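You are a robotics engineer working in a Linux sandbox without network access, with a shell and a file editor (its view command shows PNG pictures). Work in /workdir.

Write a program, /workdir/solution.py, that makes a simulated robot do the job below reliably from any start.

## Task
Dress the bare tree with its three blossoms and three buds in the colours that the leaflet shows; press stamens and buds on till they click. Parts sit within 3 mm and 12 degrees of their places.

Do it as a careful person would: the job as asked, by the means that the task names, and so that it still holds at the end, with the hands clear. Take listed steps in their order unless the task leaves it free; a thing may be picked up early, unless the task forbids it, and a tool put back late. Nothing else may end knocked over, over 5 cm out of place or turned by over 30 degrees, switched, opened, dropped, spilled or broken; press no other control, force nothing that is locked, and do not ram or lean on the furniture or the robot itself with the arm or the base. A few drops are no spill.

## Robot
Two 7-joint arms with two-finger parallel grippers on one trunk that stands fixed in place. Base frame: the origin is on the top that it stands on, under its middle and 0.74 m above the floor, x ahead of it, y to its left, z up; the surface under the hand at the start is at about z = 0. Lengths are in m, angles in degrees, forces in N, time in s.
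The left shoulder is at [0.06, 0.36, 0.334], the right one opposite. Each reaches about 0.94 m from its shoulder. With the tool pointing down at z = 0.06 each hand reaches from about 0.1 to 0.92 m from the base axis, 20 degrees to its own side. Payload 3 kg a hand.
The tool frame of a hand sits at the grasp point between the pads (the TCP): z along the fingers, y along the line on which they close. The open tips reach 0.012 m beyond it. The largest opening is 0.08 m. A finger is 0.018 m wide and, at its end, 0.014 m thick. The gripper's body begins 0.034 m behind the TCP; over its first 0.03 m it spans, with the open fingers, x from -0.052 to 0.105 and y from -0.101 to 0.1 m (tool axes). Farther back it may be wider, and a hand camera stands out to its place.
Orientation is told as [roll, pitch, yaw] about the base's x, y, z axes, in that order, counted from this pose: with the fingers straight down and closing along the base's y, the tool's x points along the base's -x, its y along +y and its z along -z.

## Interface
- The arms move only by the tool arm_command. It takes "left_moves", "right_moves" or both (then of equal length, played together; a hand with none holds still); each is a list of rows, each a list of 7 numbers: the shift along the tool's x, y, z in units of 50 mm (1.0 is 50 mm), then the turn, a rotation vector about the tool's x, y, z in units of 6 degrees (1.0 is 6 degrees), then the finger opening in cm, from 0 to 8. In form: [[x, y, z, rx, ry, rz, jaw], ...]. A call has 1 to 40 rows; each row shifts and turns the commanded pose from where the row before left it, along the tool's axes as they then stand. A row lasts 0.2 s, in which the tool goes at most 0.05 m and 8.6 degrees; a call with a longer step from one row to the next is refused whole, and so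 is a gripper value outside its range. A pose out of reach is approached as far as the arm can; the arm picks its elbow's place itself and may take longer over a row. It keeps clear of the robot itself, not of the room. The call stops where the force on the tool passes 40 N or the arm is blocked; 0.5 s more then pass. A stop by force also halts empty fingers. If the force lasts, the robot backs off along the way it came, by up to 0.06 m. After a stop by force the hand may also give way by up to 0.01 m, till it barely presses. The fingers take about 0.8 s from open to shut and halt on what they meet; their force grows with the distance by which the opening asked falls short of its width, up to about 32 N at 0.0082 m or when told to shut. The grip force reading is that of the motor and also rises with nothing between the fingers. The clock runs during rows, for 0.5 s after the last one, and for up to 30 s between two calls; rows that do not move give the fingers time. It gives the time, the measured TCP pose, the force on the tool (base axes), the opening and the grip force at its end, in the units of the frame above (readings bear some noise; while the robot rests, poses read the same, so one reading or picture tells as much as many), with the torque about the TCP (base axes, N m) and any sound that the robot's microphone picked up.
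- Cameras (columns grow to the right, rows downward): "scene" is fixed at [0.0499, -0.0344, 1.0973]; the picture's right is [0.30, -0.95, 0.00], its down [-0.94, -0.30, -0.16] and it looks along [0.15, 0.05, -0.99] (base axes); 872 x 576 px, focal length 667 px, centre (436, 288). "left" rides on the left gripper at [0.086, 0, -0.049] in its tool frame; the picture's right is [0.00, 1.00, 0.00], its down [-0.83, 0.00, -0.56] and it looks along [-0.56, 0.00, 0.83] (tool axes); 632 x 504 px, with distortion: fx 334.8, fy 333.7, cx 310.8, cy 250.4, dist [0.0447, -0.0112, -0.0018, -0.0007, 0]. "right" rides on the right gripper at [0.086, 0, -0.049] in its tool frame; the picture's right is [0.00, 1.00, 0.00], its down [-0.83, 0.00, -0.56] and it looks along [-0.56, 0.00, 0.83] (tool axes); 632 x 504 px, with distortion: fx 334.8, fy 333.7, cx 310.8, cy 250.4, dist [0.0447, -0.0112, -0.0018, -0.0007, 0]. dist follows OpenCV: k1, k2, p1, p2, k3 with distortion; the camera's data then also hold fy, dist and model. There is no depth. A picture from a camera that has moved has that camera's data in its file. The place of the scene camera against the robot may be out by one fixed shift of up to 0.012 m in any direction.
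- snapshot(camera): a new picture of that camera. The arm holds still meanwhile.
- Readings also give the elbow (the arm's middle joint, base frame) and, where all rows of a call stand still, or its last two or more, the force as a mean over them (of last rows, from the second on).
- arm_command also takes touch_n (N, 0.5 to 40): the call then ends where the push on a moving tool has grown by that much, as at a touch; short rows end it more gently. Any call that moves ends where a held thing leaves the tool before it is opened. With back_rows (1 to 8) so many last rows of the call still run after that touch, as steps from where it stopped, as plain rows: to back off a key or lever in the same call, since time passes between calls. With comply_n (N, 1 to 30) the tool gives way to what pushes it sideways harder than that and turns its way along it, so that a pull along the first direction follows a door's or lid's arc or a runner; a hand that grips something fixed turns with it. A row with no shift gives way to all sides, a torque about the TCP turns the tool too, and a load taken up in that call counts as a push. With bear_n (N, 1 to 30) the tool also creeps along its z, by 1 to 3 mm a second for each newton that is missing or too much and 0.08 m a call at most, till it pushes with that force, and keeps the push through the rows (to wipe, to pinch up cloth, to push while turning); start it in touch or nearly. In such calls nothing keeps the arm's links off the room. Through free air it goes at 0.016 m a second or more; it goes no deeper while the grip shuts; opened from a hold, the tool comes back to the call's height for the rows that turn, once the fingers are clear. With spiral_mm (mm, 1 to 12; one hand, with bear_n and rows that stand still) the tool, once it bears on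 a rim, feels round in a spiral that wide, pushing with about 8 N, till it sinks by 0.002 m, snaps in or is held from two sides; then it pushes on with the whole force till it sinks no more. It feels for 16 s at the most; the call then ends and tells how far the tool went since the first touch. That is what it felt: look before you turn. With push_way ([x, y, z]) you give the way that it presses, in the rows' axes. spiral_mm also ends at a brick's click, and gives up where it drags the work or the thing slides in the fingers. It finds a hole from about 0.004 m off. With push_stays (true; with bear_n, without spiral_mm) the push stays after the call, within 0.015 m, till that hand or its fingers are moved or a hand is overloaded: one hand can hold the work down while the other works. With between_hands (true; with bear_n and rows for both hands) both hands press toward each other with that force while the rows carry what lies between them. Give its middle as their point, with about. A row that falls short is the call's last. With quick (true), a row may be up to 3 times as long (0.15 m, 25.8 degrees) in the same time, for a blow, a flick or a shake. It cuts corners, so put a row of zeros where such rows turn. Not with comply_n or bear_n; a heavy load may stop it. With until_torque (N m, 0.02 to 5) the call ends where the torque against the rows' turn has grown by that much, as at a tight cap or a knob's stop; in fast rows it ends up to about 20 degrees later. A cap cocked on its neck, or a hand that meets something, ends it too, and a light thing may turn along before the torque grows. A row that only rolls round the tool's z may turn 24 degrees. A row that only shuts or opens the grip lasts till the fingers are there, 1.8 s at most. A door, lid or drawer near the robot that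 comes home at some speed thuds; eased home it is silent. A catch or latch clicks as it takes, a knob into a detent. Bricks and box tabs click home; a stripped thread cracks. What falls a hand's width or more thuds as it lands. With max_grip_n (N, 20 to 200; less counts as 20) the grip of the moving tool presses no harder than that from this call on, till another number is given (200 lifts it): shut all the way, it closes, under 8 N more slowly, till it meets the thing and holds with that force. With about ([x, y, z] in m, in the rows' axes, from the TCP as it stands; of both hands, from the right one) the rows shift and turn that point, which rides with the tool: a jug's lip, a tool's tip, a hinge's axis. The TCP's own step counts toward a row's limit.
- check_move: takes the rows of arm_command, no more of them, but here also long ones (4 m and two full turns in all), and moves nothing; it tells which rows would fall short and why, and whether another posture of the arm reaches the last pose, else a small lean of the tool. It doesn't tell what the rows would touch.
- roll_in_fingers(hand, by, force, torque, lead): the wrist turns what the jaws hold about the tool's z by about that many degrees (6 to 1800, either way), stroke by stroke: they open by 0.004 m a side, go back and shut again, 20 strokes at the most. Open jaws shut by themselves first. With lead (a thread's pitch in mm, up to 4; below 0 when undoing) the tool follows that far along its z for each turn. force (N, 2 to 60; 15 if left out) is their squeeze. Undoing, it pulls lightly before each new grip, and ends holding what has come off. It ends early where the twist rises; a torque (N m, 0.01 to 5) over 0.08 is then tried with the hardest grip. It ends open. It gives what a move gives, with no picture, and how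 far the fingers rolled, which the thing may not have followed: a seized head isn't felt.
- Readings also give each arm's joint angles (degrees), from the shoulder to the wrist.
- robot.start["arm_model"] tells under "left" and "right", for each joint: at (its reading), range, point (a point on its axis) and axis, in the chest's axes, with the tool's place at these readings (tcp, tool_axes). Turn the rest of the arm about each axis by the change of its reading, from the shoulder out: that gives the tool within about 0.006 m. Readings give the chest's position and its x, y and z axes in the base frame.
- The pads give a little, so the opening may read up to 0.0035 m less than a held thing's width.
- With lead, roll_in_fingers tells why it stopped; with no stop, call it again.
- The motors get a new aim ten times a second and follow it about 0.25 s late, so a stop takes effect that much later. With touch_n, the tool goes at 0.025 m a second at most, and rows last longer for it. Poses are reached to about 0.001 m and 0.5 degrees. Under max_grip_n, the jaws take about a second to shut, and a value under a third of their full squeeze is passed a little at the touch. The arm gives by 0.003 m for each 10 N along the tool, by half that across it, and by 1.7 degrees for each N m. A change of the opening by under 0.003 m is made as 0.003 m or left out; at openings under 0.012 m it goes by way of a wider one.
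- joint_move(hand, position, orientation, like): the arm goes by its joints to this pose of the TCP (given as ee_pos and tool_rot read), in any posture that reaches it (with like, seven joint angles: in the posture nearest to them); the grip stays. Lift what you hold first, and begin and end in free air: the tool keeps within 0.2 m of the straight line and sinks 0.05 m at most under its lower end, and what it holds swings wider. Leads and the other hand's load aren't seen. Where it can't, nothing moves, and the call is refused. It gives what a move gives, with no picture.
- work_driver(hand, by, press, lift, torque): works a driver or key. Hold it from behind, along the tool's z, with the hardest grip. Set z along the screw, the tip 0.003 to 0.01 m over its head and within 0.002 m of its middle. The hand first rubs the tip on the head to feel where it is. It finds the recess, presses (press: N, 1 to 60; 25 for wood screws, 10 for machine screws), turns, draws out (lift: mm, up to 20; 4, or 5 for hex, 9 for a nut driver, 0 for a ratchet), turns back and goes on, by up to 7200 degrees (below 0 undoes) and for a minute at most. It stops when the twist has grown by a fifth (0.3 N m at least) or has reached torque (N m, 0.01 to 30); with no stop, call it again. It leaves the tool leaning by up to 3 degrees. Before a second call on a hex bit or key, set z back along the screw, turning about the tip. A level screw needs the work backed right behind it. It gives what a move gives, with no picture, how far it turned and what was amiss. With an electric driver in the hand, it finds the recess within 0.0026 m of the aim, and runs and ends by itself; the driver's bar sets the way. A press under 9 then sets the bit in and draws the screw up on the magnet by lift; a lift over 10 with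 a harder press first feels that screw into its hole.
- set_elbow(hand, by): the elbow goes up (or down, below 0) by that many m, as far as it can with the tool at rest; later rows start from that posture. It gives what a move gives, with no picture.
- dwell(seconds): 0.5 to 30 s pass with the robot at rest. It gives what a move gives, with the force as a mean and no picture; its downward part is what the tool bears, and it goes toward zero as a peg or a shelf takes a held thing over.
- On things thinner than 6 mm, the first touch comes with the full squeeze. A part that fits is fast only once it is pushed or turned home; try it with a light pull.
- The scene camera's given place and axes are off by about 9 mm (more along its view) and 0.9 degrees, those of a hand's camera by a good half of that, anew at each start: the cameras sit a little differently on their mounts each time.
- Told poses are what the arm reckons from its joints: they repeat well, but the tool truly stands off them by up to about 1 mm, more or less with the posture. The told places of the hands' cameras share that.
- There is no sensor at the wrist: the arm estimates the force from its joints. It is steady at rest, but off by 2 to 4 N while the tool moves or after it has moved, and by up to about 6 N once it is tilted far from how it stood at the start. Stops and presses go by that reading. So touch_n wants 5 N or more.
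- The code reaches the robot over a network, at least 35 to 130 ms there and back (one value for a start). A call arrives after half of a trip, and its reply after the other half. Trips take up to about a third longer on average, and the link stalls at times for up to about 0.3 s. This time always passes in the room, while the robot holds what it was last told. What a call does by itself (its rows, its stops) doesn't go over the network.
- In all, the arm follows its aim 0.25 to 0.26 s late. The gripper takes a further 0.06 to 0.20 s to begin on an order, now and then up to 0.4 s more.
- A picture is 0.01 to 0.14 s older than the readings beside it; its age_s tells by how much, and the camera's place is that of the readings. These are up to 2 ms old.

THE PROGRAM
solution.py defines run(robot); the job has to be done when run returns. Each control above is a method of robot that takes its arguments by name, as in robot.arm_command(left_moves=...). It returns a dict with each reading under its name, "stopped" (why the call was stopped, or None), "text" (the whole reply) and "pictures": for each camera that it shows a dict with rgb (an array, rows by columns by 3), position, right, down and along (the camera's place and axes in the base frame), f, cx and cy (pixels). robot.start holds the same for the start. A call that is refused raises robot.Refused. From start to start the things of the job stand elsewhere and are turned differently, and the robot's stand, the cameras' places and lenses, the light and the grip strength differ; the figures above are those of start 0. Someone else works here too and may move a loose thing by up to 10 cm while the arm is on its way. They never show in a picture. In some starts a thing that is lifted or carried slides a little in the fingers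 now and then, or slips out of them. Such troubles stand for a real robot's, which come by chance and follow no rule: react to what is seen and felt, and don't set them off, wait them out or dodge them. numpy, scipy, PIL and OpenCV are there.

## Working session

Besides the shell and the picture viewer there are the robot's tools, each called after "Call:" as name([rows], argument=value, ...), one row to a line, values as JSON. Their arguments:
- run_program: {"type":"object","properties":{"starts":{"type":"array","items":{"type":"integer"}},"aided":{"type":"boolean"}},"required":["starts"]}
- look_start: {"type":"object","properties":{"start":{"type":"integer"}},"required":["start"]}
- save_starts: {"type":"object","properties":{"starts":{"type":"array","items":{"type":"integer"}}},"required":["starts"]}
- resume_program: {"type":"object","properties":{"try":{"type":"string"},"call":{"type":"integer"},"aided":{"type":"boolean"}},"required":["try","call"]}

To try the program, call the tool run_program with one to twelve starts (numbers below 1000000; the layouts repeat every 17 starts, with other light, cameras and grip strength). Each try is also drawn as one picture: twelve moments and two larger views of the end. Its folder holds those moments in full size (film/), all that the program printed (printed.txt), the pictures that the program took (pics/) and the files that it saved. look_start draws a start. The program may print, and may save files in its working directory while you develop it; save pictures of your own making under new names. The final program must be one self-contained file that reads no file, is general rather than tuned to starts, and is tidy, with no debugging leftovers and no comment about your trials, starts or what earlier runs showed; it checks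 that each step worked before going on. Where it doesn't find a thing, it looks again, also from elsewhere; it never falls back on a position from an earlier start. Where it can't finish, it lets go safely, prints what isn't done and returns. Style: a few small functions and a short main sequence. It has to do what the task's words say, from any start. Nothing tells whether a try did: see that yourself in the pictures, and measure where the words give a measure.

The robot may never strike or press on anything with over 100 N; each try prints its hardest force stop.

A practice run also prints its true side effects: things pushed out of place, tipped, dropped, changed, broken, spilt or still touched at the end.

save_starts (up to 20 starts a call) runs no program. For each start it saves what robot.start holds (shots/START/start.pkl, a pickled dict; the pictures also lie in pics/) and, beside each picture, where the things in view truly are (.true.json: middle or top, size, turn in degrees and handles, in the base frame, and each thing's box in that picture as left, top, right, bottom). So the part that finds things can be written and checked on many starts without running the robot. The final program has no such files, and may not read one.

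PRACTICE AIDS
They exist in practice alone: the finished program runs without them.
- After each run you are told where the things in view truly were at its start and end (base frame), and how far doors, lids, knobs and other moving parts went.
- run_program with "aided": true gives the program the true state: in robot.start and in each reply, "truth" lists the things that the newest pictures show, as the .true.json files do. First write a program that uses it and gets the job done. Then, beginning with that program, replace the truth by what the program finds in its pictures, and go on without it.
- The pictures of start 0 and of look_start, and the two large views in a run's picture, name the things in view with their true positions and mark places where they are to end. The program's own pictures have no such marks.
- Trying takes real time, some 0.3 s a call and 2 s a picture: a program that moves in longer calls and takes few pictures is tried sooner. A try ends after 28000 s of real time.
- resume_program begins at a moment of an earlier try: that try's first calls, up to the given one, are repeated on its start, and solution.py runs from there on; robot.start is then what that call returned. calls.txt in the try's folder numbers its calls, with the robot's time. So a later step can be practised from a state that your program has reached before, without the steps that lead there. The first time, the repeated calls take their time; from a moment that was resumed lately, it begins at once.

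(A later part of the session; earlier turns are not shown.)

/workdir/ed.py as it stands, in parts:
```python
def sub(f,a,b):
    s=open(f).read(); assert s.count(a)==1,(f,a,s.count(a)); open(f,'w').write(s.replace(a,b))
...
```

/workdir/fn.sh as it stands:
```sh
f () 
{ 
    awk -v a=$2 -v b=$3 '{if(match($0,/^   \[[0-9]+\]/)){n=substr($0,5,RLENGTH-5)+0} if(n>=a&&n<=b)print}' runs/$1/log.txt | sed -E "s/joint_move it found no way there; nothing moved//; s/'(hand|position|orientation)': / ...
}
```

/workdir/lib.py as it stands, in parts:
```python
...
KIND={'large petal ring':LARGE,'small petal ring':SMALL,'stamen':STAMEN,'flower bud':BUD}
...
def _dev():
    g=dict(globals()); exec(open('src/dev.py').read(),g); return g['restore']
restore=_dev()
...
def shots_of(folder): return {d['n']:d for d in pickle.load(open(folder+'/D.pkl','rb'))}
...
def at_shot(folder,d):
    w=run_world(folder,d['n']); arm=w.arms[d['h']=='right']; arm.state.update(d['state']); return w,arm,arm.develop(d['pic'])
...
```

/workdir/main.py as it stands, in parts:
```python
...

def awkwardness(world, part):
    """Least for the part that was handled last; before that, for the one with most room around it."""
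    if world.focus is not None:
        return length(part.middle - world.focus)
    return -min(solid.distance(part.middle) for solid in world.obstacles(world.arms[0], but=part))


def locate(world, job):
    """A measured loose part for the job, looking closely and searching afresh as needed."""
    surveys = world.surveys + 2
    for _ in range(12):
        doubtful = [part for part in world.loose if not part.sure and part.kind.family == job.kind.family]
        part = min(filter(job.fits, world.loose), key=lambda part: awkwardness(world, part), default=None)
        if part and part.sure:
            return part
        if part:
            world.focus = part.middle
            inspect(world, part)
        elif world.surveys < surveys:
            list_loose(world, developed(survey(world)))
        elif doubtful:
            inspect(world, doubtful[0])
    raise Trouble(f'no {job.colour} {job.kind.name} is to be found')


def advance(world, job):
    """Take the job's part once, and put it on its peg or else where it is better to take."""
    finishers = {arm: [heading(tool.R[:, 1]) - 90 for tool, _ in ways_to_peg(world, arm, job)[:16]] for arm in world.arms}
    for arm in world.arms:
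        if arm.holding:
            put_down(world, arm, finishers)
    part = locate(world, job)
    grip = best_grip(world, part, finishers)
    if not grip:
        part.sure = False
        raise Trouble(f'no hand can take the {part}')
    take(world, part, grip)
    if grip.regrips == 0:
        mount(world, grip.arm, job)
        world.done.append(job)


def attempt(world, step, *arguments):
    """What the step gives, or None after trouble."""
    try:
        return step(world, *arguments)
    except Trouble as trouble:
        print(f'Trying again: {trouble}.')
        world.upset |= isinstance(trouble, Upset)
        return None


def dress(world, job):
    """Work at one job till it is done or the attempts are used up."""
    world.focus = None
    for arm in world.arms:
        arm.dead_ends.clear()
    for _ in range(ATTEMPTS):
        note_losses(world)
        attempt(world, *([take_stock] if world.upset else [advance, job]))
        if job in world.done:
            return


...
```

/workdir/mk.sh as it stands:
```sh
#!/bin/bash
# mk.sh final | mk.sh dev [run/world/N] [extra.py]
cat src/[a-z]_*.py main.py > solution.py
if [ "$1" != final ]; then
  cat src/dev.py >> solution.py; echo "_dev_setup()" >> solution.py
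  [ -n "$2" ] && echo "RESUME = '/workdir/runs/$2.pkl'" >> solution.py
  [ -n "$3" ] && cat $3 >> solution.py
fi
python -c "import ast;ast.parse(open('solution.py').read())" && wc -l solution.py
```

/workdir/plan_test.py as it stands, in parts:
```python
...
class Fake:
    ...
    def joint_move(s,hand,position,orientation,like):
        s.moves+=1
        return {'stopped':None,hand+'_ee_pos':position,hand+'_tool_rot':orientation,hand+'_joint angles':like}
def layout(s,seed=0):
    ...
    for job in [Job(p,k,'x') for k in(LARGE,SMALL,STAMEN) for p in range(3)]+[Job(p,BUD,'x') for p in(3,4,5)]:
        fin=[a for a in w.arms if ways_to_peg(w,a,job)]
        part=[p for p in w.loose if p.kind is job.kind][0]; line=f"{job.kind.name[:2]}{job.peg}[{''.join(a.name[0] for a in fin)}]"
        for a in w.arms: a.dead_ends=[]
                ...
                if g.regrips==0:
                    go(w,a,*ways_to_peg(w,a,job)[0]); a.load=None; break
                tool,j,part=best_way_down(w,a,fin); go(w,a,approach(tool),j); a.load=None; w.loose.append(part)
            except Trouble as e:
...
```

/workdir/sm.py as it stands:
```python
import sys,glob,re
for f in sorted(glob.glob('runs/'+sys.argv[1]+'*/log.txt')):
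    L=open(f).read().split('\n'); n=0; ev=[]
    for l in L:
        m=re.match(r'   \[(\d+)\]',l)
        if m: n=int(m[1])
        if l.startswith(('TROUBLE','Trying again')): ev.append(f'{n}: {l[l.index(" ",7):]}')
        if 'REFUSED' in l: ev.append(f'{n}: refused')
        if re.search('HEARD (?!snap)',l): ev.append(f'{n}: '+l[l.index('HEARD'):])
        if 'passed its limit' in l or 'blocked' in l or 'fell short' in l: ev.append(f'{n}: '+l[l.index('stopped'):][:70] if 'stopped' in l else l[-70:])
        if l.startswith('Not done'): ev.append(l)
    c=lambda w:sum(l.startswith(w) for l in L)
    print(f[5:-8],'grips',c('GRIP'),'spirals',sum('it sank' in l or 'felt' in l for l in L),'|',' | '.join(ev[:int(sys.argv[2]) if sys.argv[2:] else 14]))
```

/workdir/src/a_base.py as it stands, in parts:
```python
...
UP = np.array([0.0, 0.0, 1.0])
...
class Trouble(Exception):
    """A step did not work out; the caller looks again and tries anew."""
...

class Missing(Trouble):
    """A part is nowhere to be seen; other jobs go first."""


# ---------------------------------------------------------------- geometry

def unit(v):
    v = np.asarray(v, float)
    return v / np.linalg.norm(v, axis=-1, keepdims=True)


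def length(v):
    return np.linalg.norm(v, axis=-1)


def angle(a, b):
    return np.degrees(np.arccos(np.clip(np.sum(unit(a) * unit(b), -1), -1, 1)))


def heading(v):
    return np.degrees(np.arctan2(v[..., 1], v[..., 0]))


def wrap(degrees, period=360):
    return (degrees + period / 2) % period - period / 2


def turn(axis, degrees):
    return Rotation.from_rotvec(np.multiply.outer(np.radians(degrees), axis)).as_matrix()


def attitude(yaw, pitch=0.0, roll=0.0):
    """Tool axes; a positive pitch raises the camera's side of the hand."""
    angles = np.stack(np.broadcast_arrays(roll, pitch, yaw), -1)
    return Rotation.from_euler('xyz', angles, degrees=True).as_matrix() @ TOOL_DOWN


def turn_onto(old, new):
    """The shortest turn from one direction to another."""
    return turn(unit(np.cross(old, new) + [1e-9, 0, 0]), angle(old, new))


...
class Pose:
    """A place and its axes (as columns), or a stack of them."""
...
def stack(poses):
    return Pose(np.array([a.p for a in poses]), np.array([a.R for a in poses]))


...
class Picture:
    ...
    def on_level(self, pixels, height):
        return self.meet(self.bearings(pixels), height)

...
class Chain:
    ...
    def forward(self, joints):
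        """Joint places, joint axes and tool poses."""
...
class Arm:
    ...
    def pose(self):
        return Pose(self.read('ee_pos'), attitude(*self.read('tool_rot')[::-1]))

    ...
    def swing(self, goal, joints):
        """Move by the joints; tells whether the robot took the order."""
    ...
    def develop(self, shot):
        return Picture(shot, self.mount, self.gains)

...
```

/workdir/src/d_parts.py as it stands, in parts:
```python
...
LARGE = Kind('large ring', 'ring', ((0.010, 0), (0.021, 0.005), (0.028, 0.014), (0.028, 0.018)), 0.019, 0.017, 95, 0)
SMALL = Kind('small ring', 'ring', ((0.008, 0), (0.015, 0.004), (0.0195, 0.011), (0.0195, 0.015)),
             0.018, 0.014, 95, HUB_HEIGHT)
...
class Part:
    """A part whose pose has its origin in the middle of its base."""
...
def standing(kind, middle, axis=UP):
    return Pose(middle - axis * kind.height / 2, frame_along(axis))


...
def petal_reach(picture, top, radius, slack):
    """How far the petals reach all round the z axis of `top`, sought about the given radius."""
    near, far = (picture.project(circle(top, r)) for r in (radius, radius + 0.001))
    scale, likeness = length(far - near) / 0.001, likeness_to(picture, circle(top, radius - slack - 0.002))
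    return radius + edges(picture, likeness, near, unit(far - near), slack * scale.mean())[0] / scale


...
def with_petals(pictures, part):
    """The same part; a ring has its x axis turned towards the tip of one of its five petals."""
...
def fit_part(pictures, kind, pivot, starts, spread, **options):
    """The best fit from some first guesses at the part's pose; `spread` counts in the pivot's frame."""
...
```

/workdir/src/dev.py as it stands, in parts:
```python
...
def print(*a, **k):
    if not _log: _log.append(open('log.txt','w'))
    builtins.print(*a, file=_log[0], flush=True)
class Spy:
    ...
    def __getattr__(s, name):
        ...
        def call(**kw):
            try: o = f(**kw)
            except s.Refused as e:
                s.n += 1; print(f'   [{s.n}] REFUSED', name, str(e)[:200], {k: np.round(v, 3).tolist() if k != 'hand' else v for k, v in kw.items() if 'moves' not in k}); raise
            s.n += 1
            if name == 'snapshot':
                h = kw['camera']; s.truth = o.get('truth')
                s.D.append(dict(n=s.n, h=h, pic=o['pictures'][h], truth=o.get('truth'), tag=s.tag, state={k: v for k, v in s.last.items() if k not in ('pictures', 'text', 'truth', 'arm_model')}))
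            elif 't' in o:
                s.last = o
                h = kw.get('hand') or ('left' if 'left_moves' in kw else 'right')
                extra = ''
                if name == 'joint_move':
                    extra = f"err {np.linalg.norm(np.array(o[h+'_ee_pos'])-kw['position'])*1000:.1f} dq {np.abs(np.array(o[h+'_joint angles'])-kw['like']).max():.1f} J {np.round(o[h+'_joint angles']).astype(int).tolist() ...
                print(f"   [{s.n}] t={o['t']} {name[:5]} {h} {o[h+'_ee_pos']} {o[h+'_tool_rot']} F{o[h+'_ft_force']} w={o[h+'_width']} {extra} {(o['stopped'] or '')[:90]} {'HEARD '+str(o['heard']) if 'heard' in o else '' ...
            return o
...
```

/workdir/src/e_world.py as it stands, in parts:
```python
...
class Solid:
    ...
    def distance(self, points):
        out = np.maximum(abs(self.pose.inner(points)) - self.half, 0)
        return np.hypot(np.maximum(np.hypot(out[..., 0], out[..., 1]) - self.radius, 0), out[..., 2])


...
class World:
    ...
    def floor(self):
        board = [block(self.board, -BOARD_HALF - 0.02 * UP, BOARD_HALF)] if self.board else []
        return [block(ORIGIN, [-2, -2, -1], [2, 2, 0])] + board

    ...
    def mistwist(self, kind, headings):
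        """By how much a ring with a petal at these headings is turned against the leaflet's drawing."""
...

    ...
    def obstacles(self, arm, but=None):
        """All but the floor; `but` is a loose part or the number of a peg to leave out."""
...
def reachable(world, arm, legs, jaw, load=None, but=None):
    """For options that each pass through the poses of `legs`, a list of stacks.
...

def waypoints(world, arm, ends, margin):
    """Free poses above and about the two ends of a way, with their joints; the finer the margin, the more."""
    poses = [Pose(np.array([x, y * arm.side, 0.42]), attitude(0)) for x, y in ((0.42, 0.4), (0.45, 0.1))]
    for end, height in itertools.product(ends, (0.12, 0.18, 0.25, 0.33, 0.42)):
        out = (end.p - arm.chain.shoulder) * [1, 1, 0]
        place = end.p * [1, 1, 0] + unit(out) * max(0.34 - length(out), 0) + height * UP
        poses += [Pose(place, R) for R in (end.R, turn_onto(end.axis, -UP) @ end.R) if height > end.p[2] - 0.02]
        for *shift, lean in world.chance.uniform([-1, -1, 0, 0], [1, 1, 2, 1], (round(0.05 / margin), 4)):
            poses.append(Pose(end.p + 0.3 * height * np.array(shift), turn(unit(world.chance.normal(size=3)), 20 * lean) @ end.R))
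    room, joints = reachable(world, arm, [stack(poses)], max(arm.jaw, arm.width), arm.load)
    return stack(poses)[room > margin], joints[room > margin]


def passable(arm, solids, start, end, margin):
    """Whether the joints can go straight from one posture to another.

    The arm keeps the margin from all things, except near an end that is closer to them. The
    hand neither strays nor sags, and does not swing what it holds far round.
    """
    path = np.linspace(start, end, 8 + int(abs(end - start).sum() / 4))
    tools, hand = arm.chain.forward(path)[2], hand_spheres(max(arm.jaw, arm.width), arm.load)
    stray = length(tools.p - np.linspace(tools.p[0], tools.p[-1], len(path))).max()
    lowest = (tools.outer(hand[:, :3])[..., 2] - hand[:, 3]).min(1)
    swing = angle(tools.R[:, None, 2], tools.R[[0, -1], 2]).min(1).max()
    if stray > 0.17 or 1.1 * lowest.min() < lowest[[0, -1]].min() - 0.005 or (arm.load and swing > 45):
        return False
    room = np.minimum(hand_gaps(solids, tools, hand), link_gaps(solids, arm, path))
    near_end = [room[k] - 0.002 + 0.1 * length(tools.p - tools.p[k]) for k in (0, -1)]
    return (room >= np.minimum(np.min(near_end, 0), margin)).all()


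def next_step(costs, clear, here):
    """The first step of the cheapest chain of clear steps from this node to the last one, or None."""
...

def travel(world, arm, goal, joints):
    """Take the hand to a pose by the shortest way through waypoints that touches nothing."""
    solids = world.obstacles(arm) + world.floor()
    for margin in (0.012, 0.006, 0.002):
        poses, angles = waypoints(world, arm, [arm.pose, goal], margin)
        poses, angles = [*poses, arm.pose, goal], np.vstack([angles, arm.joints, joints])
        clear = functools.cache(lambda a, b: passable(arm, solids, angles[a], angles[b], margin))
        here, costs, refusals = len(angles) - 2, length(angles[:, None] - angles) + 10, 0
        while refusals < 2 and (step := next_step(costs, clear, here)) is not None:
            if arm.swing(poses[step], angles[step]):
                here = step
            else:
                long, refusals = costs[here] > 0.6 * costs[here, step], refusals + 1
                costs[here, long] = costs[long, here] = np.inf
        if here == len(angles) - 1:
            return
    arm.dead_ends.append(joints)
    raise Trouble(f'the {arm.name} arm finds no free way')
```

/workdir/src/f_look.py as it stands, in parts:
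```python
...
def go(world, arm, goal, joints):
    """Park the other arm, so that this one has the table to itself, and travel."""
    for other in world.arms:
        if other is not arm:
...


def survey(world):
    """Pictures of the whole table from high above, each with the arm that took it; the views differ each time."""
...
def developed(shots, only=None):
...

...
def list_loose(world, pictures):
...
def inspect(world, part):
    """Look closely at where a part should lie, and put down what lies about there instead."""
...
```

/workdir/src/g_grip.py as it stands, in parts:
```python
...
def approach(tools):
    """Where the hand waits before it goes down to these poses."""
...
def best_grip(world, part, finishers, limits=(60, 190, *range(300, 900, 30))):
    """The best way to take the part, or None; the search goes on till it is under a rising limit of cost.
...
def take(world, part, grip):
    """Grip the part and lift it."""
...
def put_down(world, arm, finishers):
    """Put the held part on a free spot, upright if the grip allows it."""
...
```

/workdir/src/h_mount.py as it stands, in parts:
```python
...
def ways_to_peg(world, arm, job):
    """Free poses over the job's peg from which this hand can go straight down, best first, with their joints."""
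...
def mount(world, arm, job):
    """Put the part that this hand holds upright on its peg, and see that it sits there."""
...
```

```bash
cd /workdir && python - <<'EOF'
from ed import *
sub('src/a_base.py','''class Missing(Trouble):
    """A part is nowhere to be seen; other jobs go first."""


''','')
between('src/e_world.py','def waypoints','def passable','''def waypoints(world, arm, goal, joints, margin):
    """Free poses between, above and about the hand and its goal, with their joints; the finer the margin, the more."""
    poses = [Pose(np.array([x, y * arm.side, 0.42]), attitude(0)) for x, y in ((0.42, 0.4), (0.45, 0.1))]
    between = zip(np.linspace(arm.pose.p, goal.p, 7), arm.chain.forward(np.linspace(arm.joints, joints, 7))[2].R)
    poses += [Pose(place + lift * UP, R) for place, R in between for lift in (0.01, 0.04)]
    for end, height in itertools.product((arm.pose, goal), (0.12, 0.18, 0.25, 0.33, 0.42)):
        out = (end.p - arm.chain.shoulder) * [1, 1, 0]
        place = end.p * [1, 1, 0] + unit(out) * max(0.34 - length(out), 0) + height * UP
        poses += [Pose(place, R) for R in (end.R, turn_onto(end.axis, -UP) @ end.R) if height > end.p[2] - 0.02]
        for *shift, lean in world.chance.uniform([-1, -1, 0, 0], [1, 1, 2, 1], (round(0.05 / margin), 4)):
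            poses.append(Pose(end.p + 0.3 * height * np.array(shift), turn(unit(world.chance.normal(size=3)), 20 * lean) @ end.R))
    room, joints = reachable(world, arm, [stack(poses)], max(arm.jaw, arm.width), arm.load)
    return stack(poses)[room > margin], joints[room > margin]


''')
between('src/e_world.py','def travel',None,'''def carry(arm, goal, joints):
    """Swing there, in short stages if the hand holds a part, so as not to fling it; tells whether that worked."""
    path = np.linspace(arm.joints, joints, 40)
    tools = arm.chain.forward(path)[2]
    run = np.r_[0, np.cumsum(length(np.diff(tools.p, axis=0)))]
    stages = int(np.ceil(run[-1] / 0.07)) if arm.load else 1
    for k in np.searchsorted(run, np.linspace(0, run[-1], stages + 1)[1:-1]):
        arm.swing(tools[k], path[k])
    return arm.swing(goal, joints)


def travel(world, arm, goal, joints):
    """Take the hand to a pose by a short way through waypoints that touches nothing; a part is kept low."""
    solids = world.obstacles(arm) + world.floor()
    for margin in (0.012, 0.006, 0.002):
        poses, angles = waypoints(world, arm, goal, joints, margin)
        poses, angles = [*poses, arm.pose, goal], np.vstack([angles, arm.joints, joints])
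        risk = 0.5 + 8 * bool(arm.load) * stack(poses).p[:, 2]
        clear = functools.cache(lambda a, b: passable(arm, solids, angles[a], angles[b], margin))
        here, costs, refusals = len(angles) - 2, length(angles[:, None] - angles) * (risk[:, None] + risk) + 10, 0
        while refusals < 2 and (step := next_step(costs, clear, here)) is not None:
            if carry(arm, poses[step], angles[step]):
                here = step
            else:
                long, refusals = costs[here] > 0.6 * costs[here, step], refusals + 1
                costs[here, long] = costs[long, here] = np.inf
                poses[here], angles[here] = arm.pose, arm.joints
                clear.cache_clear()
        if here == len(angles) - 1:
            return
    arm.dead_ends.append(joints)
    raise Trouble(f'the {arm.name} arm finds no free way')


''')
between('main.py','def awkwardness','def attempt','''def awkwardness(world, part):
    """Least for the part that was handled last or else has most room around it, unless taking it has failed."""
    snags = 0.1 * sum(length(part.middle - snag) < 0.02 for snag in world.snags)
    if world.focus is not None:
        return snags + length(part.middle - world.focus)
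    return snags - min(solid.distance(part.middle) for solid in world.obstacles(world.arms[0], but=part))


def locate(world, job):
    """A measured loose part for the job, or None; looks closely and searches afresh as needed."""
    surveys = world.surveys + 2
    for _ in range(12):
        doubtful = [part for part in world.loose if not part.sure and part.kind.family == job.kind.family]
        part = min(filter(job.fits, world.loose), key=lambda part: awkwardness(world, part), default=None)
        if part and part.sure:
            return part
        if part:
            world.focus = part.middle
            inspect(world, part)
        elif world.surveys < surveys:
            list_loose(world, developed(survey(world)))
        elif doubtful:
            inspect(world, doubtful[0])
    return None


def advance(world, job):
    """Take the job's part once, and put it on its peg or else where it is better to take.

    Tells whether there is no more to do for now, as the part is on its peg or cannot be found.
    """
    finishers = {arm: [heading(tool.R[:, 1]) - 90 for tool, _ in ways_to_peg(world, arm, job)[:16]] for arm in world.arms}
    for arm in world.arms:
        if arm.holding:
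            put_down(world, arm, finishers)
    part = locate(world, job)
    if not part:
        return True
    world.snags.append(part.middle)
    grip = best_grip(world, part, finishers)
    if not grip:
        part.sure = False
        raise Trouble(f'no hand can take the {part}')
    take(world, part, grip)
    world.snags.pop()
    if grip.regrips == 0:
        mount(world, grip.arm, job)
        world.done.append(job)
    return job in world.done


''')
sub('main.py','''        attempt(world, *([take_stock] if world.upset else [advance, job]))
        if job in world.done:
            return
''','''        if attempt(world, *([take_stock] if world.upset else [advance, job])):
            return
''')
sub('plan_test.py',"fin=[a for a in w.arms if ways_to_peg(w,a,job)]","fin={a:[heading(t.R[:,1])-90 for t,_ in ways_to_peg(w,a,job)[:16]] for a in w.arms}")
sub('plan_test.py',"for a in fin)}]","for a in fin if fin[a])}]")
sub('plan_test.py',"        s.moves+=1\n","        s.moves+=1; s.top=max(getattr(s,'top',0),position[2])\n")
sub('plan_test.py',"go(w,a,*ways_to_peg(w,a,job)[0]); a.load=None; break","r.top=0; go(w,a,*ways_to_peg(w,a,job)[0]); line+=f'^{r.top*100:.0f} tw{w.mistwist(job.kind,heading((a.pose@a.load.pose).R[:,0])):.0f}'; a.load=None; break")
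sub('plan_test.py',"go(w,a,approach(tool),j); a.load=None","r.top=0; go(w,a,approach(tool),j); line+=f'^{r.top*100:.0f}'; a.load=None")
sub('src/dev.py',"            s.n += 1\n            if name","            s.n += 1\n            if s.n > 1250: raise SystemError('too long')\n            if name")
EOF
(OMP_NUM_THREADS=1 timeout 560 python plan_test.py 0 6 12 13 > tmp/pt1.txt 2>&1 &  OMP_NUM_THREADS=1 timeout 560 python plan_test.py 1 6 14 15 > tmp/pt2.txt 2>&1; wait); cat tmp/pt1.txt tmp/pt2.txt
```

```text
6 52s 268 la0[r] l126^8 r42^21 tw2 | la1[lr] l133^8 l31^20 tw0 | la2[lr] l134^25 l30^20 tw0 | sm0[r] l127^9 r40^19 tw0 | sm1[lr] l127^7 l30^20 tw2 | sm2[lr] r44^19 tw0 | st0[r] r339^8 l153^8 r26^23 tw0 | st1[lr] r326^8 r153^8 r23^20 tw0 | st2[lr] l176^8 l34^18 tw0 | bu3[lr] r140^8 l36^21 tw0 | bu4[lr] r156^8 r24^21 tw0 | bu5[lr] r294^8 r148^8 r30^19 tw0
12 45s 223 la0[lr] l27^19 tw0 | la1[lr] l23^20 tw2 | la2[lr] r40^19 tw0 | sm0[lr] l134^8 r34^19 tw0 | sm1[lr] l156^8 l26^20 tw0 | sm2[lr] l128^8 r41^20 tw0 | st0[lr] r324^8 r140^8 r35^20 tw0 | st1[lr] l267^19 l139^8 l22^20 tw0 | st2[lr] r327^8 r146^8 r22^18 tw0 | bu3[lr] r158^8 r23^20 tw0 | bu4[lr] r341^8 r143^8 l40^21 tw0 | bu5[lr] r145^8 r25^19 tw0
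13 35s 251 la0[r] r36^19 tw0 | la1[lr] l24^20 tw0 | la2[lr] r235^16 r38^20 tw5 | sm0[r] l130^8 r38^19 tw1 | sm1[lr] r192^12 r38^20 tw2 | sm2[lr] l24^19 tw0 | st0[r] l175^20 r36^19 tw0 | st1[lr] l177^12 r38^20 tw0 | st2[lr] r351^7 r142^7 r25^18 tw0 | bu3[lr] r137^8 r28^20 tw0 | bu4[lr] l192^11 l35^21 tw0 | bu5[lr] l173^8 l34^19 tw0
6 57s 281 la0[r] l126^8 r42^21 tw2 | la1[lr] l133^8 l31^20 tw0 | la2[lr] l134^25 l30^20 tw0 | sm0[r] l127^9 r40^19 tw0 | sm1[lr] l127^7 l30^20 tw2 | sm2[lr] r44^19 tw0 | st0[r] l359^10 l148^8 r42^19 tw0 | st1[lr] r309^8 l160^8 l30^20 tw0 | st2[lr] r258^7 r156^8 l43^18 tw0 | bu3[lr] r144^8 l36^21 tw0 | bu4[lr] r258^8 r138^8 r23^21 tw0 | bu5[lr] r290^8 r151^8 r25^19 tw0
14 41s 213 la0[r] r39^19 tw0 | la1[lr] l26^20 tw0 | la2[lr] l139^8 l27^22 tw0 | sm0[r] l131^7 r42^19 tw1 | sm1[lr] r39^20 tw2 | sm2[lr] l35^21 tw2 | st0[r] l353^8 r154^8 r23^19 tw0 | st1[lr] r172^18 l32^20 tw0 | st2[lr] r207^8 r24^18 tw0 | bu3[lr] r140^8 r30^20 tw0 | bu4[lr] r140^8 r25^21 tw0 | bu5[lr] l385^13 r141^8 l34^19 tw0
15 48s 217 la0[r] r39^19 tw0 | la1[lr] l38^20 tw2 | la2[lr] l24^22 tw0 | sm0[r] l126^8 r41^19 tw0 | sm1[lr] l28^20 tw0 | sm2[lr] l127^8 r39^21 tw0 | st0[r] l163^12 r41^19 tw0 | st1[lr] r140^8 l43^22 tw0 | st2[lr] r346^9 r143^8 r23^18 tw0 | bu3[lr] r261^7 r141^8 r25^21 tw0 | bu4[lr] r143^8 l36^21 tw0 | bu5[lr] r435^18 r141^8 r23^19 tw0
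```

```bash
cd /workdir && bash mk.sh dev
```

```text
1840 solution.py
```

Call:
run_program(starts=[6,12,14,15], aided=true)

```text
start 6: the program ran to its end; ended at 1052 s after 704 calls; force stops 0; side effects: none; picture: runs/026_start6/film.png
truly, at the start (base frame, m): large petal ring middle [0.319, 0.514, 0.009], turned 125.0 degrees; small petal ring middle [0.493, 0.315, 0.017], turned -71.0 degrees; small petal ring middle [0.423, 0.462, 0.01], turned 30.0 degrees; large petal ring middle [0.166, 0.462, 0.009], turned 21.0 degrees; small petal ring middle [0.367, 0.364, 0.017], turned 137.0 degrees; stamen middle [0.494, -0.026, 0.016], turned -105.0 degrees; stamen middle [0.446, -0.055, 0.016], turned -119.0 degrees; flower bud middle [0.21, -0.299, 0.019], turned 133.0 degrees; blossom tree leaflet middle [0.63, 0.07, 0.133], turned -90.0 degrees; grey project board middle [0.35, 0.07, 0.005], turned -90.0 degrees; bare tree middle [0.322, 0.07, 0.087], turned -90.0 degrees
truly, at the end (base frame, m): large petal ring middle [0.298, 0.162, 0.122], turned -85.0 degrees; small petal ring middle [0.298, 0.162, 0.13], turned 128.0 degrees; large petal ring middle [0.284, 0.074, 0.136], turned -15.0 degrees; small petal ring middle [0.284, 0.074, 0.144], turned -22.0 degrees; large petal ring middle [0.29, -0.014, 0.116], turned -17.0 degrees; small petal ring middle [0.29, -0.013, 0.124], turned -159.0 degrees; stamen middle [0.29, -0.014, 0.136], turned 60.0 degrees; flower bud middle [0.364, 0.128, 0.159], turned -29.0 degrees; stamen middle [0.298, 0.162, 0.142], turned -103.0 degrees; flower bud middle [0.36, 0.036, 0.171], turned -82.0 degrees; stamen middle [0.284, 0.074, 0.156], turned 22.0 degrees; flower bud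 middle [0.36, -0.038, 0.151], turned -25.0 degrees

start 12: the program ran to its end; ended at 922 s after 618 calls; force stops 0; side effects: none; picture: runs/026_start12/film.png
truly, at the start (base frame, m): large petal ring middle [0.47, 0.286, 0.018], turned -65.0 degrees; small petal ring middle [0.09, 0.163, 0.008], turned 155.0 degrees; large petal ring middle [0.388, 0.317, 0.018], turned 92.0 degrees; small petal ring middle [0.426, 0.069, 0.017], turned 1.0 degrees; large petal ring middle [0.304, 0.186, 0.018], turned 24.0 degrees; small petal ring middle [0.271, 0.374, 0.008], turned -14.0 degrees; stamen middle [0.49, -0.273, 0.016], turned -155.0 degrees; flower bud middle [0.372, -0.405, 0.02], turned 93.0 degrees; stamen middle [0.175, -0.2, 0.007], turned -65.0 degrees; flower bud middle [0.246, -0.199, 0.02], turned 114.0 degrees; stamen middle [0.307, -0.233, 0.016], turned 102.0 degrees; flower bud middle [0.491, -0.374, 0.02], turned -28.0 degrees; blossom tree leaflet middle [0.625, -0.05, 0.133], turned -89.0 degrees
truly, at the end (base frame, m): large petal ring middle [0.298, 0.063, 0.122], turned -160.0 degrees; small petal ring middle [0.299, 0.062, 0.13], turned 125.0 degrees; large petal ring middle [0.284, -0.026, 0.136], turned 127.0 degrees; small petal ring middle [0.284, -0.026, 0.144], turned -19.0 degrees; large petal ring middle [0.29, -0.113, 0.116], turned -161.0 degrees; small petal ring middle [0.29, -0.114, 0.124], turned -90.0 degrees; stamen middle [0.29, -0.114, 0.136], turned 24.0 degrees; flower bud middle [0.36, -0.064, 0.171], turned 10.0 degrees; stamen middle [0.284, -0.026, 0.156], turned -54.0 degrees; flower bud middle [0.36, -0.138, 0.151], turned -93.0 degrees; stamen middle [0.298, 0.062, 0.142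], turned -109.0 degrees; flower bud middle [0.364, 0.028, 0.159], turned 126.0 degrees

start 14: the program ran to its end; ended at 834 s after 559 calls; force stops 0; side effects: none; picture: runs/026_start14/film.png
truly, at the start (base frame, m): large petal ring middle [0.35, 0.28, 0.018], turned -90.0 degrees; small petal ring middle [0.311, 0.461, 0.01], turned 145.0 degrees; large petal ring middle [0.396, 0.498, 0.009], turned 123.0 degrees; small petal ring middle [0.218, 0.23, 0.017], turned 104.0 degrees; large petal ring middle [0.189, 0.402, 0.013], turned 97.0 degrees; small petal ring middle [0.467, 0.25, 0.017], turned -148.0 degrees; stamen middle [0.171, -0.127, 0.007], turned -111.0 degrees; flower bud middle [0.452, -0.3, 0.019], turned -160.0 degrees; stamen middle [0.201, -0.144, 0.016], turned 103.0 degrees; flower bud middle [0.398, -0.304, 0.019], turned 104.0 degrees; stamen middle [0.457, -0.246, 0.016], turned -109.0 degrees; flower bud middle [0.213, 0.011, 0.019], turned 125.0 degrees; blossom tree leaflet middle [0.615, 0.093, 0.133], turned -91.0 degrees
truly, at the end (base frame, m): large petal ring middle [0.298, 0.162, 0.122], turned -161.0 degrees; small petal ring middle [0.298, 0.162, 0.13], turned -21.0 degrees; large petal ring middle [0.284, 0.074, 0.136], turned 128.0 degrees; small petal ring middle [0.284, 0.074, 0.144], turned 49.0 degrees; large petal ring middle [0.29, -0.014, 0.116], turned 128.0 degrees; small petal ring middle [0.29, -0.014, 0.124], turned -18.0 degrees; stamen middle [0.29, -0.014, 0.136], turned 48.0 degrees; flower bud middle [0.36, 0.036, 0.171], turned 100.0 degrees; stamen middle [0.284, 0.074, 0.156], turned 30.0 degrees; flower bud middle [0.364, 0.128, 0.159], turned 15.0 degrees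; stamen middle [0.298, 0.162, 0.142], turned -12.0 degrees; flower bud middle [0.36, -0.038, 0.151], turned 0.0 degrees

start 15: the program ran to its end; ended at 1082 s after 690 calls; force stops 0; side effects: none; picture: runs/026_start15/film.png
truly, at the start (base frame, m): large petal ring middle [0.35, 0.28, 0.018], turned -90.0 degrees; small petal ring middle [0.466, 0.448, 0.017], turned 120.0 degrees; large petal ring middle [0.467, 0.172, 0.018], turned -38.0 degrees; small petal ring middle [0.52, 0.368, 0.008], turned 149.0 degrees; large petal ring middle [0.356, 0.524, 0.009], turned -14.0 degrees; small petal ring middle [0.279, 0.318, 0.017], turned 17.0 degrees; stamen middle [0.459, -0.169, 0.016], turned 72.0 degrees; flower bud middle [0.489, -0.217, 0.02], turned 58.0 degrees; stamen middle [0.331, -0.296, 0.016], turned 94.0 degrees; flower bud middle [0.234, -0.304, 0.02], turned -53.0 degrees; stamen middle [0.328, -0.112, 0.016], turned 33.0 degrees; flower bud middle [0.219, -0.02, 0.02], turned -180.0 degrees; blossom tree leaflet middle [0.623, 0.078, 0.133], turned -90.0 degrees; bare tree middle [0.322, 0.07, 0.087], turned -90.0 degrees; grey project board middle [0.35, 0.07, 0.005], turned -90.0 degrees
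truly, at the end (base frame, m): large petal ring middle [0.298, 0.162, 0.122], turned -88.0 degrees; small petal ring middle [0.298, 0.162, 0.13], turned 55.0 degrees; large petal ring middle [0.284, 0.074, 0.136], turned -88.0 degrees; small petal ring middle [0.284, 0.074, 0.144], turned -149.0 degrees; large petal ring middle [0.29, -0.014, 0.116], turned -89.0 degrees; small petal ring middle [0.29, -0.014, 0.124], turned 128.0 degrees; stamen middle [0.29, -0.014, 0.136], turned 29.0 degrees; flower bud middle [0.364, 0.128, 0.159], turned -52.0 degrees; stamen middle [0.298, 0.162, 0.142], turned 124.0 degrees; flower bud middle [0.36, 0.036, 0.171], turned 16.0 degrees; stamen middle [0.284, 0.074, 0.156], turned -58.0 degrees; flower bud middle [0.36, -0.038, 0.151], turned -5.0 degrees
```

```bash
cd /workdir; python sm.py 026 20; . fn.sh; grep -n "^JOB\|^RESULT" runs/026_start15/log.txt | sed -n 8,13p; grep -n "^KEPT" runs/026_start15/log.txt | tr '\n' ' '
```

```text
026_start12 grips 27 spirals 3 | 77:  the red large ring has moved. | 285: refused
026_start14 grips 23 spirals 2 | 189: refused
026_start15 grips 30 spirals 3 | 79:  the pink large ring did not come up. | 80:  the pink large ring has slipped out of the fingers. | 405:  the yellow stamen has slipped out of the fingers. | 564:  the pink bud did not come up. | 630:  the pink bud has slipped out of the fingers.
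026_start6 grips 29 spirals 1 | 222: refused
160:JOB white small ring on peg 1
205:RESULT white small ring on peg 1 True
207:JOB pink small ring on peg 2
235:RESULT pink small ring on peg 2 True
237:JOB red small ring on peg 3
282:RESULT red small ring on peg 3 True
33:KEPT 47 97:KEPT 104 127:KEPT 128 159:KEPT 154 206:KEPT 195 236:KEPT 219 283:KEPT 260 338:KEPT 309 411:KEPT 376 498:KEPT 456 550:KEPT 501 603:KEPT 548 
```

```bash
cd /workdir && . fn.sh; f 026_start15 72 104 190 | grep -v "^track"; echo ...; f 026_start15 196 219 150; echo; f 026_start15 558 572 200
```

```text
   [72] arm_c right [0.3999, -0.3998, 0.6196] [0.0, 0.1, -0.2] w=0.0698   
   [73] joint left [0.3998, 0.4007, 0.62] [0.0, 0.1, 0.0] w=0.067 err 0.7 dq 0.4 J [-7, -31, 0, 106, 0, 105, -7]  
   [74] joint right [0.4631, 0.2368, 0.1907] [-3.6, -7.9, 149.5] w=0.0698 err 0.3 dq 2.2 J [51, 37, 5, 87, 7, 54, -99]  
   [75] joint right [0.3998, 0.31, 0.0782] [0.2, 0.1, 160.0] w=0.0698 err 0.4 dq 3.8 J [61, 55, 4, 72, -4, 54, -95]  
still there pink large ring True [-0.2  0.4  0. ] 1.0
   [77] arm_c right [0.3996, 0.3099, 0.0286] [0.1, 0.1, 160.0] w=0.0698   
   [78] arm_c right [0.3997, 0.31, 0.0284] [0.1, 0.1, 160.0] w=0.0547   
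   [79] arm_c right [0.4001, 0.31, 0.0787] [0.0, 0.1, 160.0] w=0.0367  stopped in row 5 (right hand): the held thing left the tool; the commanded pose is now the 
Trying again: the pink large ring did not come up.
   [80] joint right [0.4001, 0.3097, 0.0797] [0.0, 0.1, 150.0] w=0.0 err 0.3 dq 1.3 J [62, 55, 1, 72, -1, 54, -86]  
Trying again: the pink large ring has slipped out of the fingers.
   [81] joint right [0.399, -0.2819, 0.57] [-0.2, -0.1, 25.0] w=0.0 err 1.0 dq 0.2 J [13, -34, 0, 116, 0, 98, -12]  
   [82] joint right [0.3998, -0.4003, 0.62] [0.0, -0.2, -0.2] w=0.0 err 0.4 dq 0.2 J [-7, -32, 0, 106, 0, 105, -6]  
   [83] joint left [0.4319, 0.3652, 0.084] [-0.1, 49.9, 60.2] w=0.067 err 0.3 dq 0.5 J [-19, 20, 4, 136, 35, 67, 18]  
   [85] joint left [0.3986, 0.3098, 0.1101] [0.1, 4.9, -0.1] w=0.067 err 0.2 dq 0.7 J [9, -4, -1, 163, 1, 25, 7]  
measure pink large ring 1.0 [0.4007 0.309  0.0176] [-0.0053 -0.0581  0.9983]
GRIP pink large ring [0.4007 0.309  0.009 ] [0. 0. 1.] right regrips 0 cost 44
   [87] arm_c right [0.4, -0.3999, 0.62] [-0.1, -0.2, 0.0] w=0.0698   
   [88] joint left [0.3999, 0.3998, 0.6204] [0.0, -0.1, -0.2] w=0.067 err 0.5 dq 1.2 J [-6, -32, -1, 106, 0, 105, -6]  
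   [89] joint right [0.3995, 0.2107, 0.1721] [11.8, -2.5, 105.6] w=0.0698 err 0.6 dq 1.7 J [54, 34, 4, 93, 8, 61, -53]  
   [90] joint right [0.4007, 0.3089, 0.0791] [0.0, -0.1, 110.0] w=0.0698 err 1.1 dq 1.3 J [62, 55, 1, 72, -1, 53, -46]  
still there pink large ring True [-0.3 -0.3  0. ] 0.71
   [92] arm_c right [0.4006, 0.3093, 0.0281] [-0.1, -0.2, 110.0] w=0.0698   
   [93] arm_c right [0.4006, 0.3093, 0.0281] [-0.1, -0.2, 110.0] w=0.0547   
   [94] arm_c right [0.4008, 0.309, 0.0779] [0.0, 0.2, 110.0] w=0.0547   
   [95] joint right [0.375, 0.2807, 0.1179] [0.0, 0.5, 109.1] w=0.0547 err 0.7 dq 0.9 J [62, 44, 2, 86, -2, 51, -44]  
   [96] joint right [0.3492, 0.2449, 0.1481] [0.1, 0.3, 107.5] w=0.0547 err 0.7 dq 1.6 J [62, 34, 2, 98, -2, 48, -42]  
   [97] joint right [0.321, 0.202, 0.1733] [0.1, 0.2, 106.5] w=0.0547 err 0.5 dq 2.7 J [62, 23, 3, 111, -2, 46, -40]  
   [98] joint right [0.2984, 0.1616, 0.1878] [0.0, 0.1, 104.9] w=0.0547 err 0.7 dq 1.0 J [66, 15, -1, 122, 0, 44, -40]  
in fingers pink large ring was [ 0.3  0.  19.1] is [-0.3  0.5 18.8] [-1.4  0.1] 0.95
   [100] arm_c right [0.2979, 0.1621, 0.1619] [0.1, -1.4, 104.9] w=0.0547   
   [101] arm_c right [0.2979, 0.1625, 0.1323] [0.1, -1.4, 104.9] w=0.0547   
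threaded [-0.2  0.3  0.7]
   [102] arm_c right [0.298, 0.1626, 0.1324] [0.1, -1.4, 104.9] w=0.067   
   [103] arm_c right [0.2975, 0.1625, 0.1869] [0.1, -1.4, 104.9] w=0.067   
sits pink large ring on peg 1 True [-0.8  0.9  0. ] 0.89
RESULT pink large ring on peg 1 True
KEPT 104
JOB red large ring on peg 2
...
   [196] joint right [0.3998, -0.4008, 0.6203] [0.1, -0.1, 0.2] w=0.05 err 0.9 dq 0.6 J [-6, -32, 0, 106, 0, 105, -7]  
   [197] joint left [0.5328, 0.4451, 0.0551] [0.0, 65.0, 79.8] w=0.05 err 0.3 dq 0.2 J [-36, 42, 9, 111, 42, 80, 25]  
   [199] joint left [0.5309, 0.3867, 0.0972] [-0.2, 19.8, 60.2] w=0.05 err 0.6 dq 0.6 J [-10, 17, 3, 134, 22, 43, 35]  
measure pink small ring 1.0 [0.5197 0.3684 0.007 ] [0.0317 0.0112 0.9994]
GRIP pink small ring [0.5197 0.3684 0.    ] [0. 0. 1.] left regrips 0 cost 30
   [201] arm_c left [0.5308, 0.3867, 0.097] [-0.2, 19.9, 59.7] w=0.0529   
   [202] joint left [0.5199, 0.3686, 0.0729] [-0.1, 0.0, -50.0] w=0.0529 err 0.5 dq 2.0 J [-3, 16, 2, 144, -1, 20, -50]  
still there pink small ring True [-0.2  0.2  0. ] 1.0
   [204] arm_c left [0.5203, 0.369, 0.0226] [-0.1, 0.0, -50.0] w=0.0529   
   [205] arm_c left [0.5198, 0.369, 0.0229] [-0.1, 0.0, -50.0] w=0.0374   
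   [206] arm_c left [0.5195, 0.3684, 0.0723] [-0.1, 0.0, -50.0] w=0.0374   
   [207] joint left [0.4991, 0.3238, 0.1063] [0.3, 0.5, -43.5] w=0.0374 err 0.3 dq 0.9 J [2, 8, 2, 149, -2, 23, -37]  
   [208] joint left [0.4741, 0.2869, 0.1329] [0.6, 0.2, -38.1] w=0.0374 err 0.4 dq 3.4 J [6, 1, 4, 153, -2, 26, -27]  
   [209] joint left [0.4402, 0.2509, 0.1577] [0.6, 0.0, -31.2] w=0.0374 err 0.4 dq 0.3 J [15, -7, 1, 157, -1, 30, -14]  
   [210] joint left [0.4015, 0.221, 0.1791] [0.5, 0.3, -25.1] w=0.0374 err 0.7 dq 0.7 J [22, -14, 1, 161, -1, 34, -2]  
   [211] joint left [0.3713, 0.1652, 0.1874] [0.4, 0.0, -16.9] w=0.0374 err 0.4 dq 0.9 J [31, -16, 1, 161, 0, 35, 15]  
   [212] joint left [0.3312, 0.1158, 0.1956] [0.1, 0.1, -8.6] w=0.0374 err 0.4 dq 0.5 J [42, -18, 0, 161, 0, 37, 33]  
   [213] joint left [0.2839, 0.0738, 0.2041] [-0.1, 0.2, -0.2] w=0.0374 err 0.6 dq 0.4 J [52, -20, 0, 161, 0, 39, 52]  
track [-0.1 -0.  -0.1] [-0.03 -0.05  0.  ]
in fingers pink small ring was [-0.3  0.  22.9] is [-0.4 -0.2 23.6] [-0.1 -0.4] 0.96
   [215] arm_c left [0.2839, 0.0745, 0.1805] [-0.1, 0.1, -0.1] w=0.0374   
   [216] arm_c left [0.2838, 0.0739, 0.1643] [-0.1, 0.1, -0.1] w=0.0374   
threaded [ 0.5 -0.5  5.2]
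   [217] arm_c left [0.2837, 0.074, 0.1644] [-0.6, 0.1, -0.1] w=0.0493   
   [218] arm_c left [0.2835, 0.0745, 0.2045] [-0.6, 0.1, -0.1] w=0.0493   
track [-0.  -0.1 -0.2] [0.02 0.02 0.04]
sits pink small ring on peg 2 True [ 0.1 -0.3 -0.3] 0.94
RESULT pink small ring on peg 2 True
KEPT 219
JOB red small ring on peg 3

   [558] joint right [0.3999, -0.3996, 0.6194] [0.1, 0.1, 0.2] w=0.032 err 0.7 dq 0.5 J [-6, -31, 0, 106, 0, 105, -7]  
   [559] joint left [0.2089, -0.0214, 0.1803] [0.0, -14.1, -9.1] w=0.0349 err 0.5 dq 2.6 J [65, -10, 5, 157, -26, 28, 83]  
   [560] joint left [0.2095, -0.0224, 0.0734] [0.1, -13.9, -9.0] w=0.0349 err 0.9 dq 1.6 J [75, 11, -10, 153, -51, 12, 106]  
still there pink bud True [ 0.6 -0.9  0.5] 0.85
   [562] arm_c left [0.2156, -0.0222, 0.0241] [0.1, -13.9, -9.0] w=0.0349   
   [563] arm_c left [0.2156, -0.0222, 0.0242] [0.1, -13.9, -9.0] w=0.0202   
   [564] arm_c left [0.2097, -0.0217, 0.0721] [0.1, -13.9, -9.0] w=0.0  stopped in row 5 (left hand): the held thing left the tool; the commanded pose is now the  
Trying again: the pink bud did not come up.
   [565] joint left [0.2097, -0.0219, 0.1802] [-0.1, -13.8, -9.1] w=0.0 err 0.3 dq 1.8 J [66, -9, 4, 157, -25, 28, 83]  
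   [566] joint left [0.3994, 0.4001, 0.62] [0.0, -0.1, 0.0] w=0.0 err 0.6 dq 0.3 J [-6, -32, 0, 106, 0, 105, -7]  
   [567] joint right [0.2045, 0.0138, 0.1712] [2.1, 4.1, 32.0] w=0.032 err 1.2 dq 2.5 J [66, -7, 2, 154, 8, 36, 30]  
   [568] joint right [0.2092, -0.0224, 0.1093] [0.3, 5.2, 20.0] w=0.032 err 1.3 dq 2.2 J [64, 0, 2, 160, 9, 25, 37]  
   [570] joint right [0.204, -0.0263, 0.119] [-8.7, -0.4, 85.3] w=0.032 err 0.8 dq 3.2 J [62, -4, 4, 164, -25, 19, 4]  
   [571] joint right [0.1929, -0.0353, 0.1072] [0.0, 20.1, -139.9] w=0.032 err 0.8 dq 2.1 J [54, 0, 3, 162, -97, 6, -68]  
measure pink bud 0.89 [ 0.2147 -0.0219  0.0206] [-0.9818  0.161  -0.101 ]
GRIP pink bud [ 0.2299 -0.0244  0.0196] [-0.9868  0.1618  0.    ] left regrips 2 cost 320
```

```bash
cd /workdir && cat > yawt.py <<'EOF'
from lib import *
import sys
for folder in sorted(glob.glob('runs/'+sys.argv[1]+'*')):
    D=pickle.load(open(folder+'/D.pkl','rb')); H={}
    for d in D:
        for t in d['truth'] or []:
            if 'ring' in t['name'] and 0.11<t['centre'][2]<0.15:
                key=(t['name'][:2],round(t['centre'][1]/0.02)); v=round(wrap(t['yaw']+90,72)); h=H.setdefault(key,[])
                if not h or h[-1][1:]!=(v,t.get('tilt')): h.append((d['n'],v,t.get('tilt')))
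    print(folder); [print('  ',k,h) for k,h in H.items()]
EOF
OMP_NUM_THREADS=1 python yawt.py 026
```

```text
runs/026_start12
   ('la', 3) [(71, 2, 0)]
   ('la', -1) [(105, 1, 0)]
   ('la', -6) [(131, 1, 0)]
   ('sm', 3) [(173, -1, 0)]
   ('sm', -1) [(214, -1, 0)]
   ('sm', -6) [(256, 0, 0)]
runs/026_start14
   ('la', 8) [(70, 1, 0)]
   ('la', 4) [(96, 2, 0)]
   ('la', -1) [(139, 2, 0)]
   ('sm', 8) [(180, -3, 0)]
   ('sm', 4) [(205, -5, 0)]
   ('sm', -1) [(231, 0, 0)]
runs/026_start15
   ('la', 8) [(104, 2, 0)]
   ('la', 4) [(128, 2, 0)]
   ('la', -1) [(154, 0, 0), (339, -1, 0), (352, 1, 0)]
   ('sm', 8) [(195, 1, 0)]
   ('sm', 4) [(219, 13, 0)]
   ('sm', -1) [(260, 1, 0), (339, 0, 0), (352, 2, 0)]
runs/026_start6
   ('la', 8) [(89, 5, 0)]
   ('la', 4) [(147, 3, 0)]
   ('la', -1) [(196, 1, 0)]
   ('sm', 8) [(238, 2, 0)]
   ('sm', 4) [(280, -4, 0)]
   ('sm', -1) [(306, 3, 0)]
```

```bash
cd /workdir && python - <<'EOF'
from lib import *
D=pickle.load(open('runs/026_start15/D.pkl','rb'))
for d in D:
    if 196<=d['n']<=220:
        print(d['n'],[(t['centre'],t['yaw'],t.get('tilt')) for t in d['truth'] if t['name']=='small petal ring' and (t['centre'][0]>0.5 or abs(t['centre'][1]-0.074)<0.01)])
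EOF
grep -h "arm_c" runs/026*/log.txt | grep -o "w=0.0[35][0-9]*" | sort | uniq -c | sort -rn | head -12
```

```text
198 [([0.52, 0.368, 0.008], 149.0, 0)]
200 [([0.52, 0.368, 0.008], 149.0, 0)]
203 [([0.52, 0.368, 0.008], 149.0, 0)]
214 [([0.284, 0.074, 0.189], -149.0, 0)]
219 [([0.284, 0.074, 0.144], -149.0, 0)]
     44 w=0.0378
     32 w=0.0546
     24 w=0.038
     19 w=0.0317
     16 w=0.0356
     16 w=0.0347
     12 w=0.0551
     12 w=0.0529
     10 w=0.0528
     10 w=0.0357
     10 w=0.0315
      9 w=0.0549
```

```bash
cd /workdir && cat > ph2.py <<'EOF'
from lib import *
import re
R=[]
for folder in sorted(glob.glob('runs/026*')):
    D=shots_of(folder); n=0
    for l in open(folder+'/log.txt'):
        m=re.match(r'   \[(\d+)\]',l)
        if m: n=int(m[1])
        for word,ks in(('measure',(None,)),('still there',(1,)),('in fingers',(1,))):
            if l.startswith(word) and 'ring' in l and 'None' not in l:
                ds=[D[k] for k in sorted(k for k in D if k<=n+1)[-(2 if word=='measure' else 1):]]
                w,arm,_=at_shot(folder,ds[0]); P=[arm.develop(d['pic']) for d in ds]; kind=LARGE if 'large' in l else SMALL
                ts=[t for t in ds[-1]['truth'] if KIND.get(t['name']) is kind]
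                if not ts: continue
                aim=P[-1].on_level(P[-1].middle,0.015)[0] if word=='measure' else arm.pose.p
                t=min(ts,key=lambda t:length(aim-t['centre']))
                if t['tilt']>3 or length(aim-t['centre'])>0.07: continue
                p0=standing(kind,np.array(t['centre'])); pose,s=fit_part(P,kind,p0,[p0],[0.002,0.002,0.0005,1,1,0])
                part=Part(kind,'x',Pose(pose.p,np.eye(3))); top=part.pose@Pose((kind.height-0.002)*UP,np.eye(3))
                out=[]
                for p in P:
                    c=np.fft.fft(petal_reach(p,top,kind.radius-0.001,0.003))[5]/20
                    out.append((round(wrap(-np.degrees(np.angle(c))/5-t['yaw']-4.6,72)),round(abs(c)*1e4),round(angle(p.camera.p-pose.p,UP))))
                e=wrap(heading(with_petals(P,part).pose.R[:,0])-t['yaw']-4.6,72)
                R.append((word,e))
                if abs(e)>4: print(folder[5:],n,l[:30].strip(),round(e),out)
for word in('measure','still there','in fingers'):
    e=np.array([e for w,e in R if w==word]); print(word,len(e),e.mean().round(1),e.std().round(1))
EOF
OMP_NUM_THREADS=1 python ph2.py
```

```text
026_start12 65 in fingers pink large ring was -5 [(-5, 19, 53)]
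026_start12 125 in fingers white large ring wa -7 [(-7, 14, 51)]
026_start12 167 in fingers white small ring wa -4 [(-4, 16, 51)]
026_start14 133 in fingers white large ring wa -7 [(-7, 6, 50)]
026_start15 57 still there pink large ring Tr -6 [(-6, 23, 57)]
026_start15 98 in fingers pink large ring was -7 [(-7, 16, 50)]
026_start15 148 in fingers white large ring wa -6 [(-6, 13, 50)]
026_start15 189 in fingers white small ring wa -8 [(-8, 13, 51)]
026_start15 254 in fingers red small ring was -11 [(-11, 5, 51)]
026_start6 83 in fingers pink large ring was -9 [(-9, 23, 53)]
026_start6 141 in fingers red large ring was -5 [(-5, 22, 52)]
026_start6 257 measure pink small ring 0.94 [ 4 [(1, 9, 30), (12, 4, 13)]
026_start6 274 in fingers pink small ring was -5 [(-5, 12, 52)]
measure 36 -0.0 1.5
still there 35 -1.5 1.7
in fingers 24 -4.0 3.2
```

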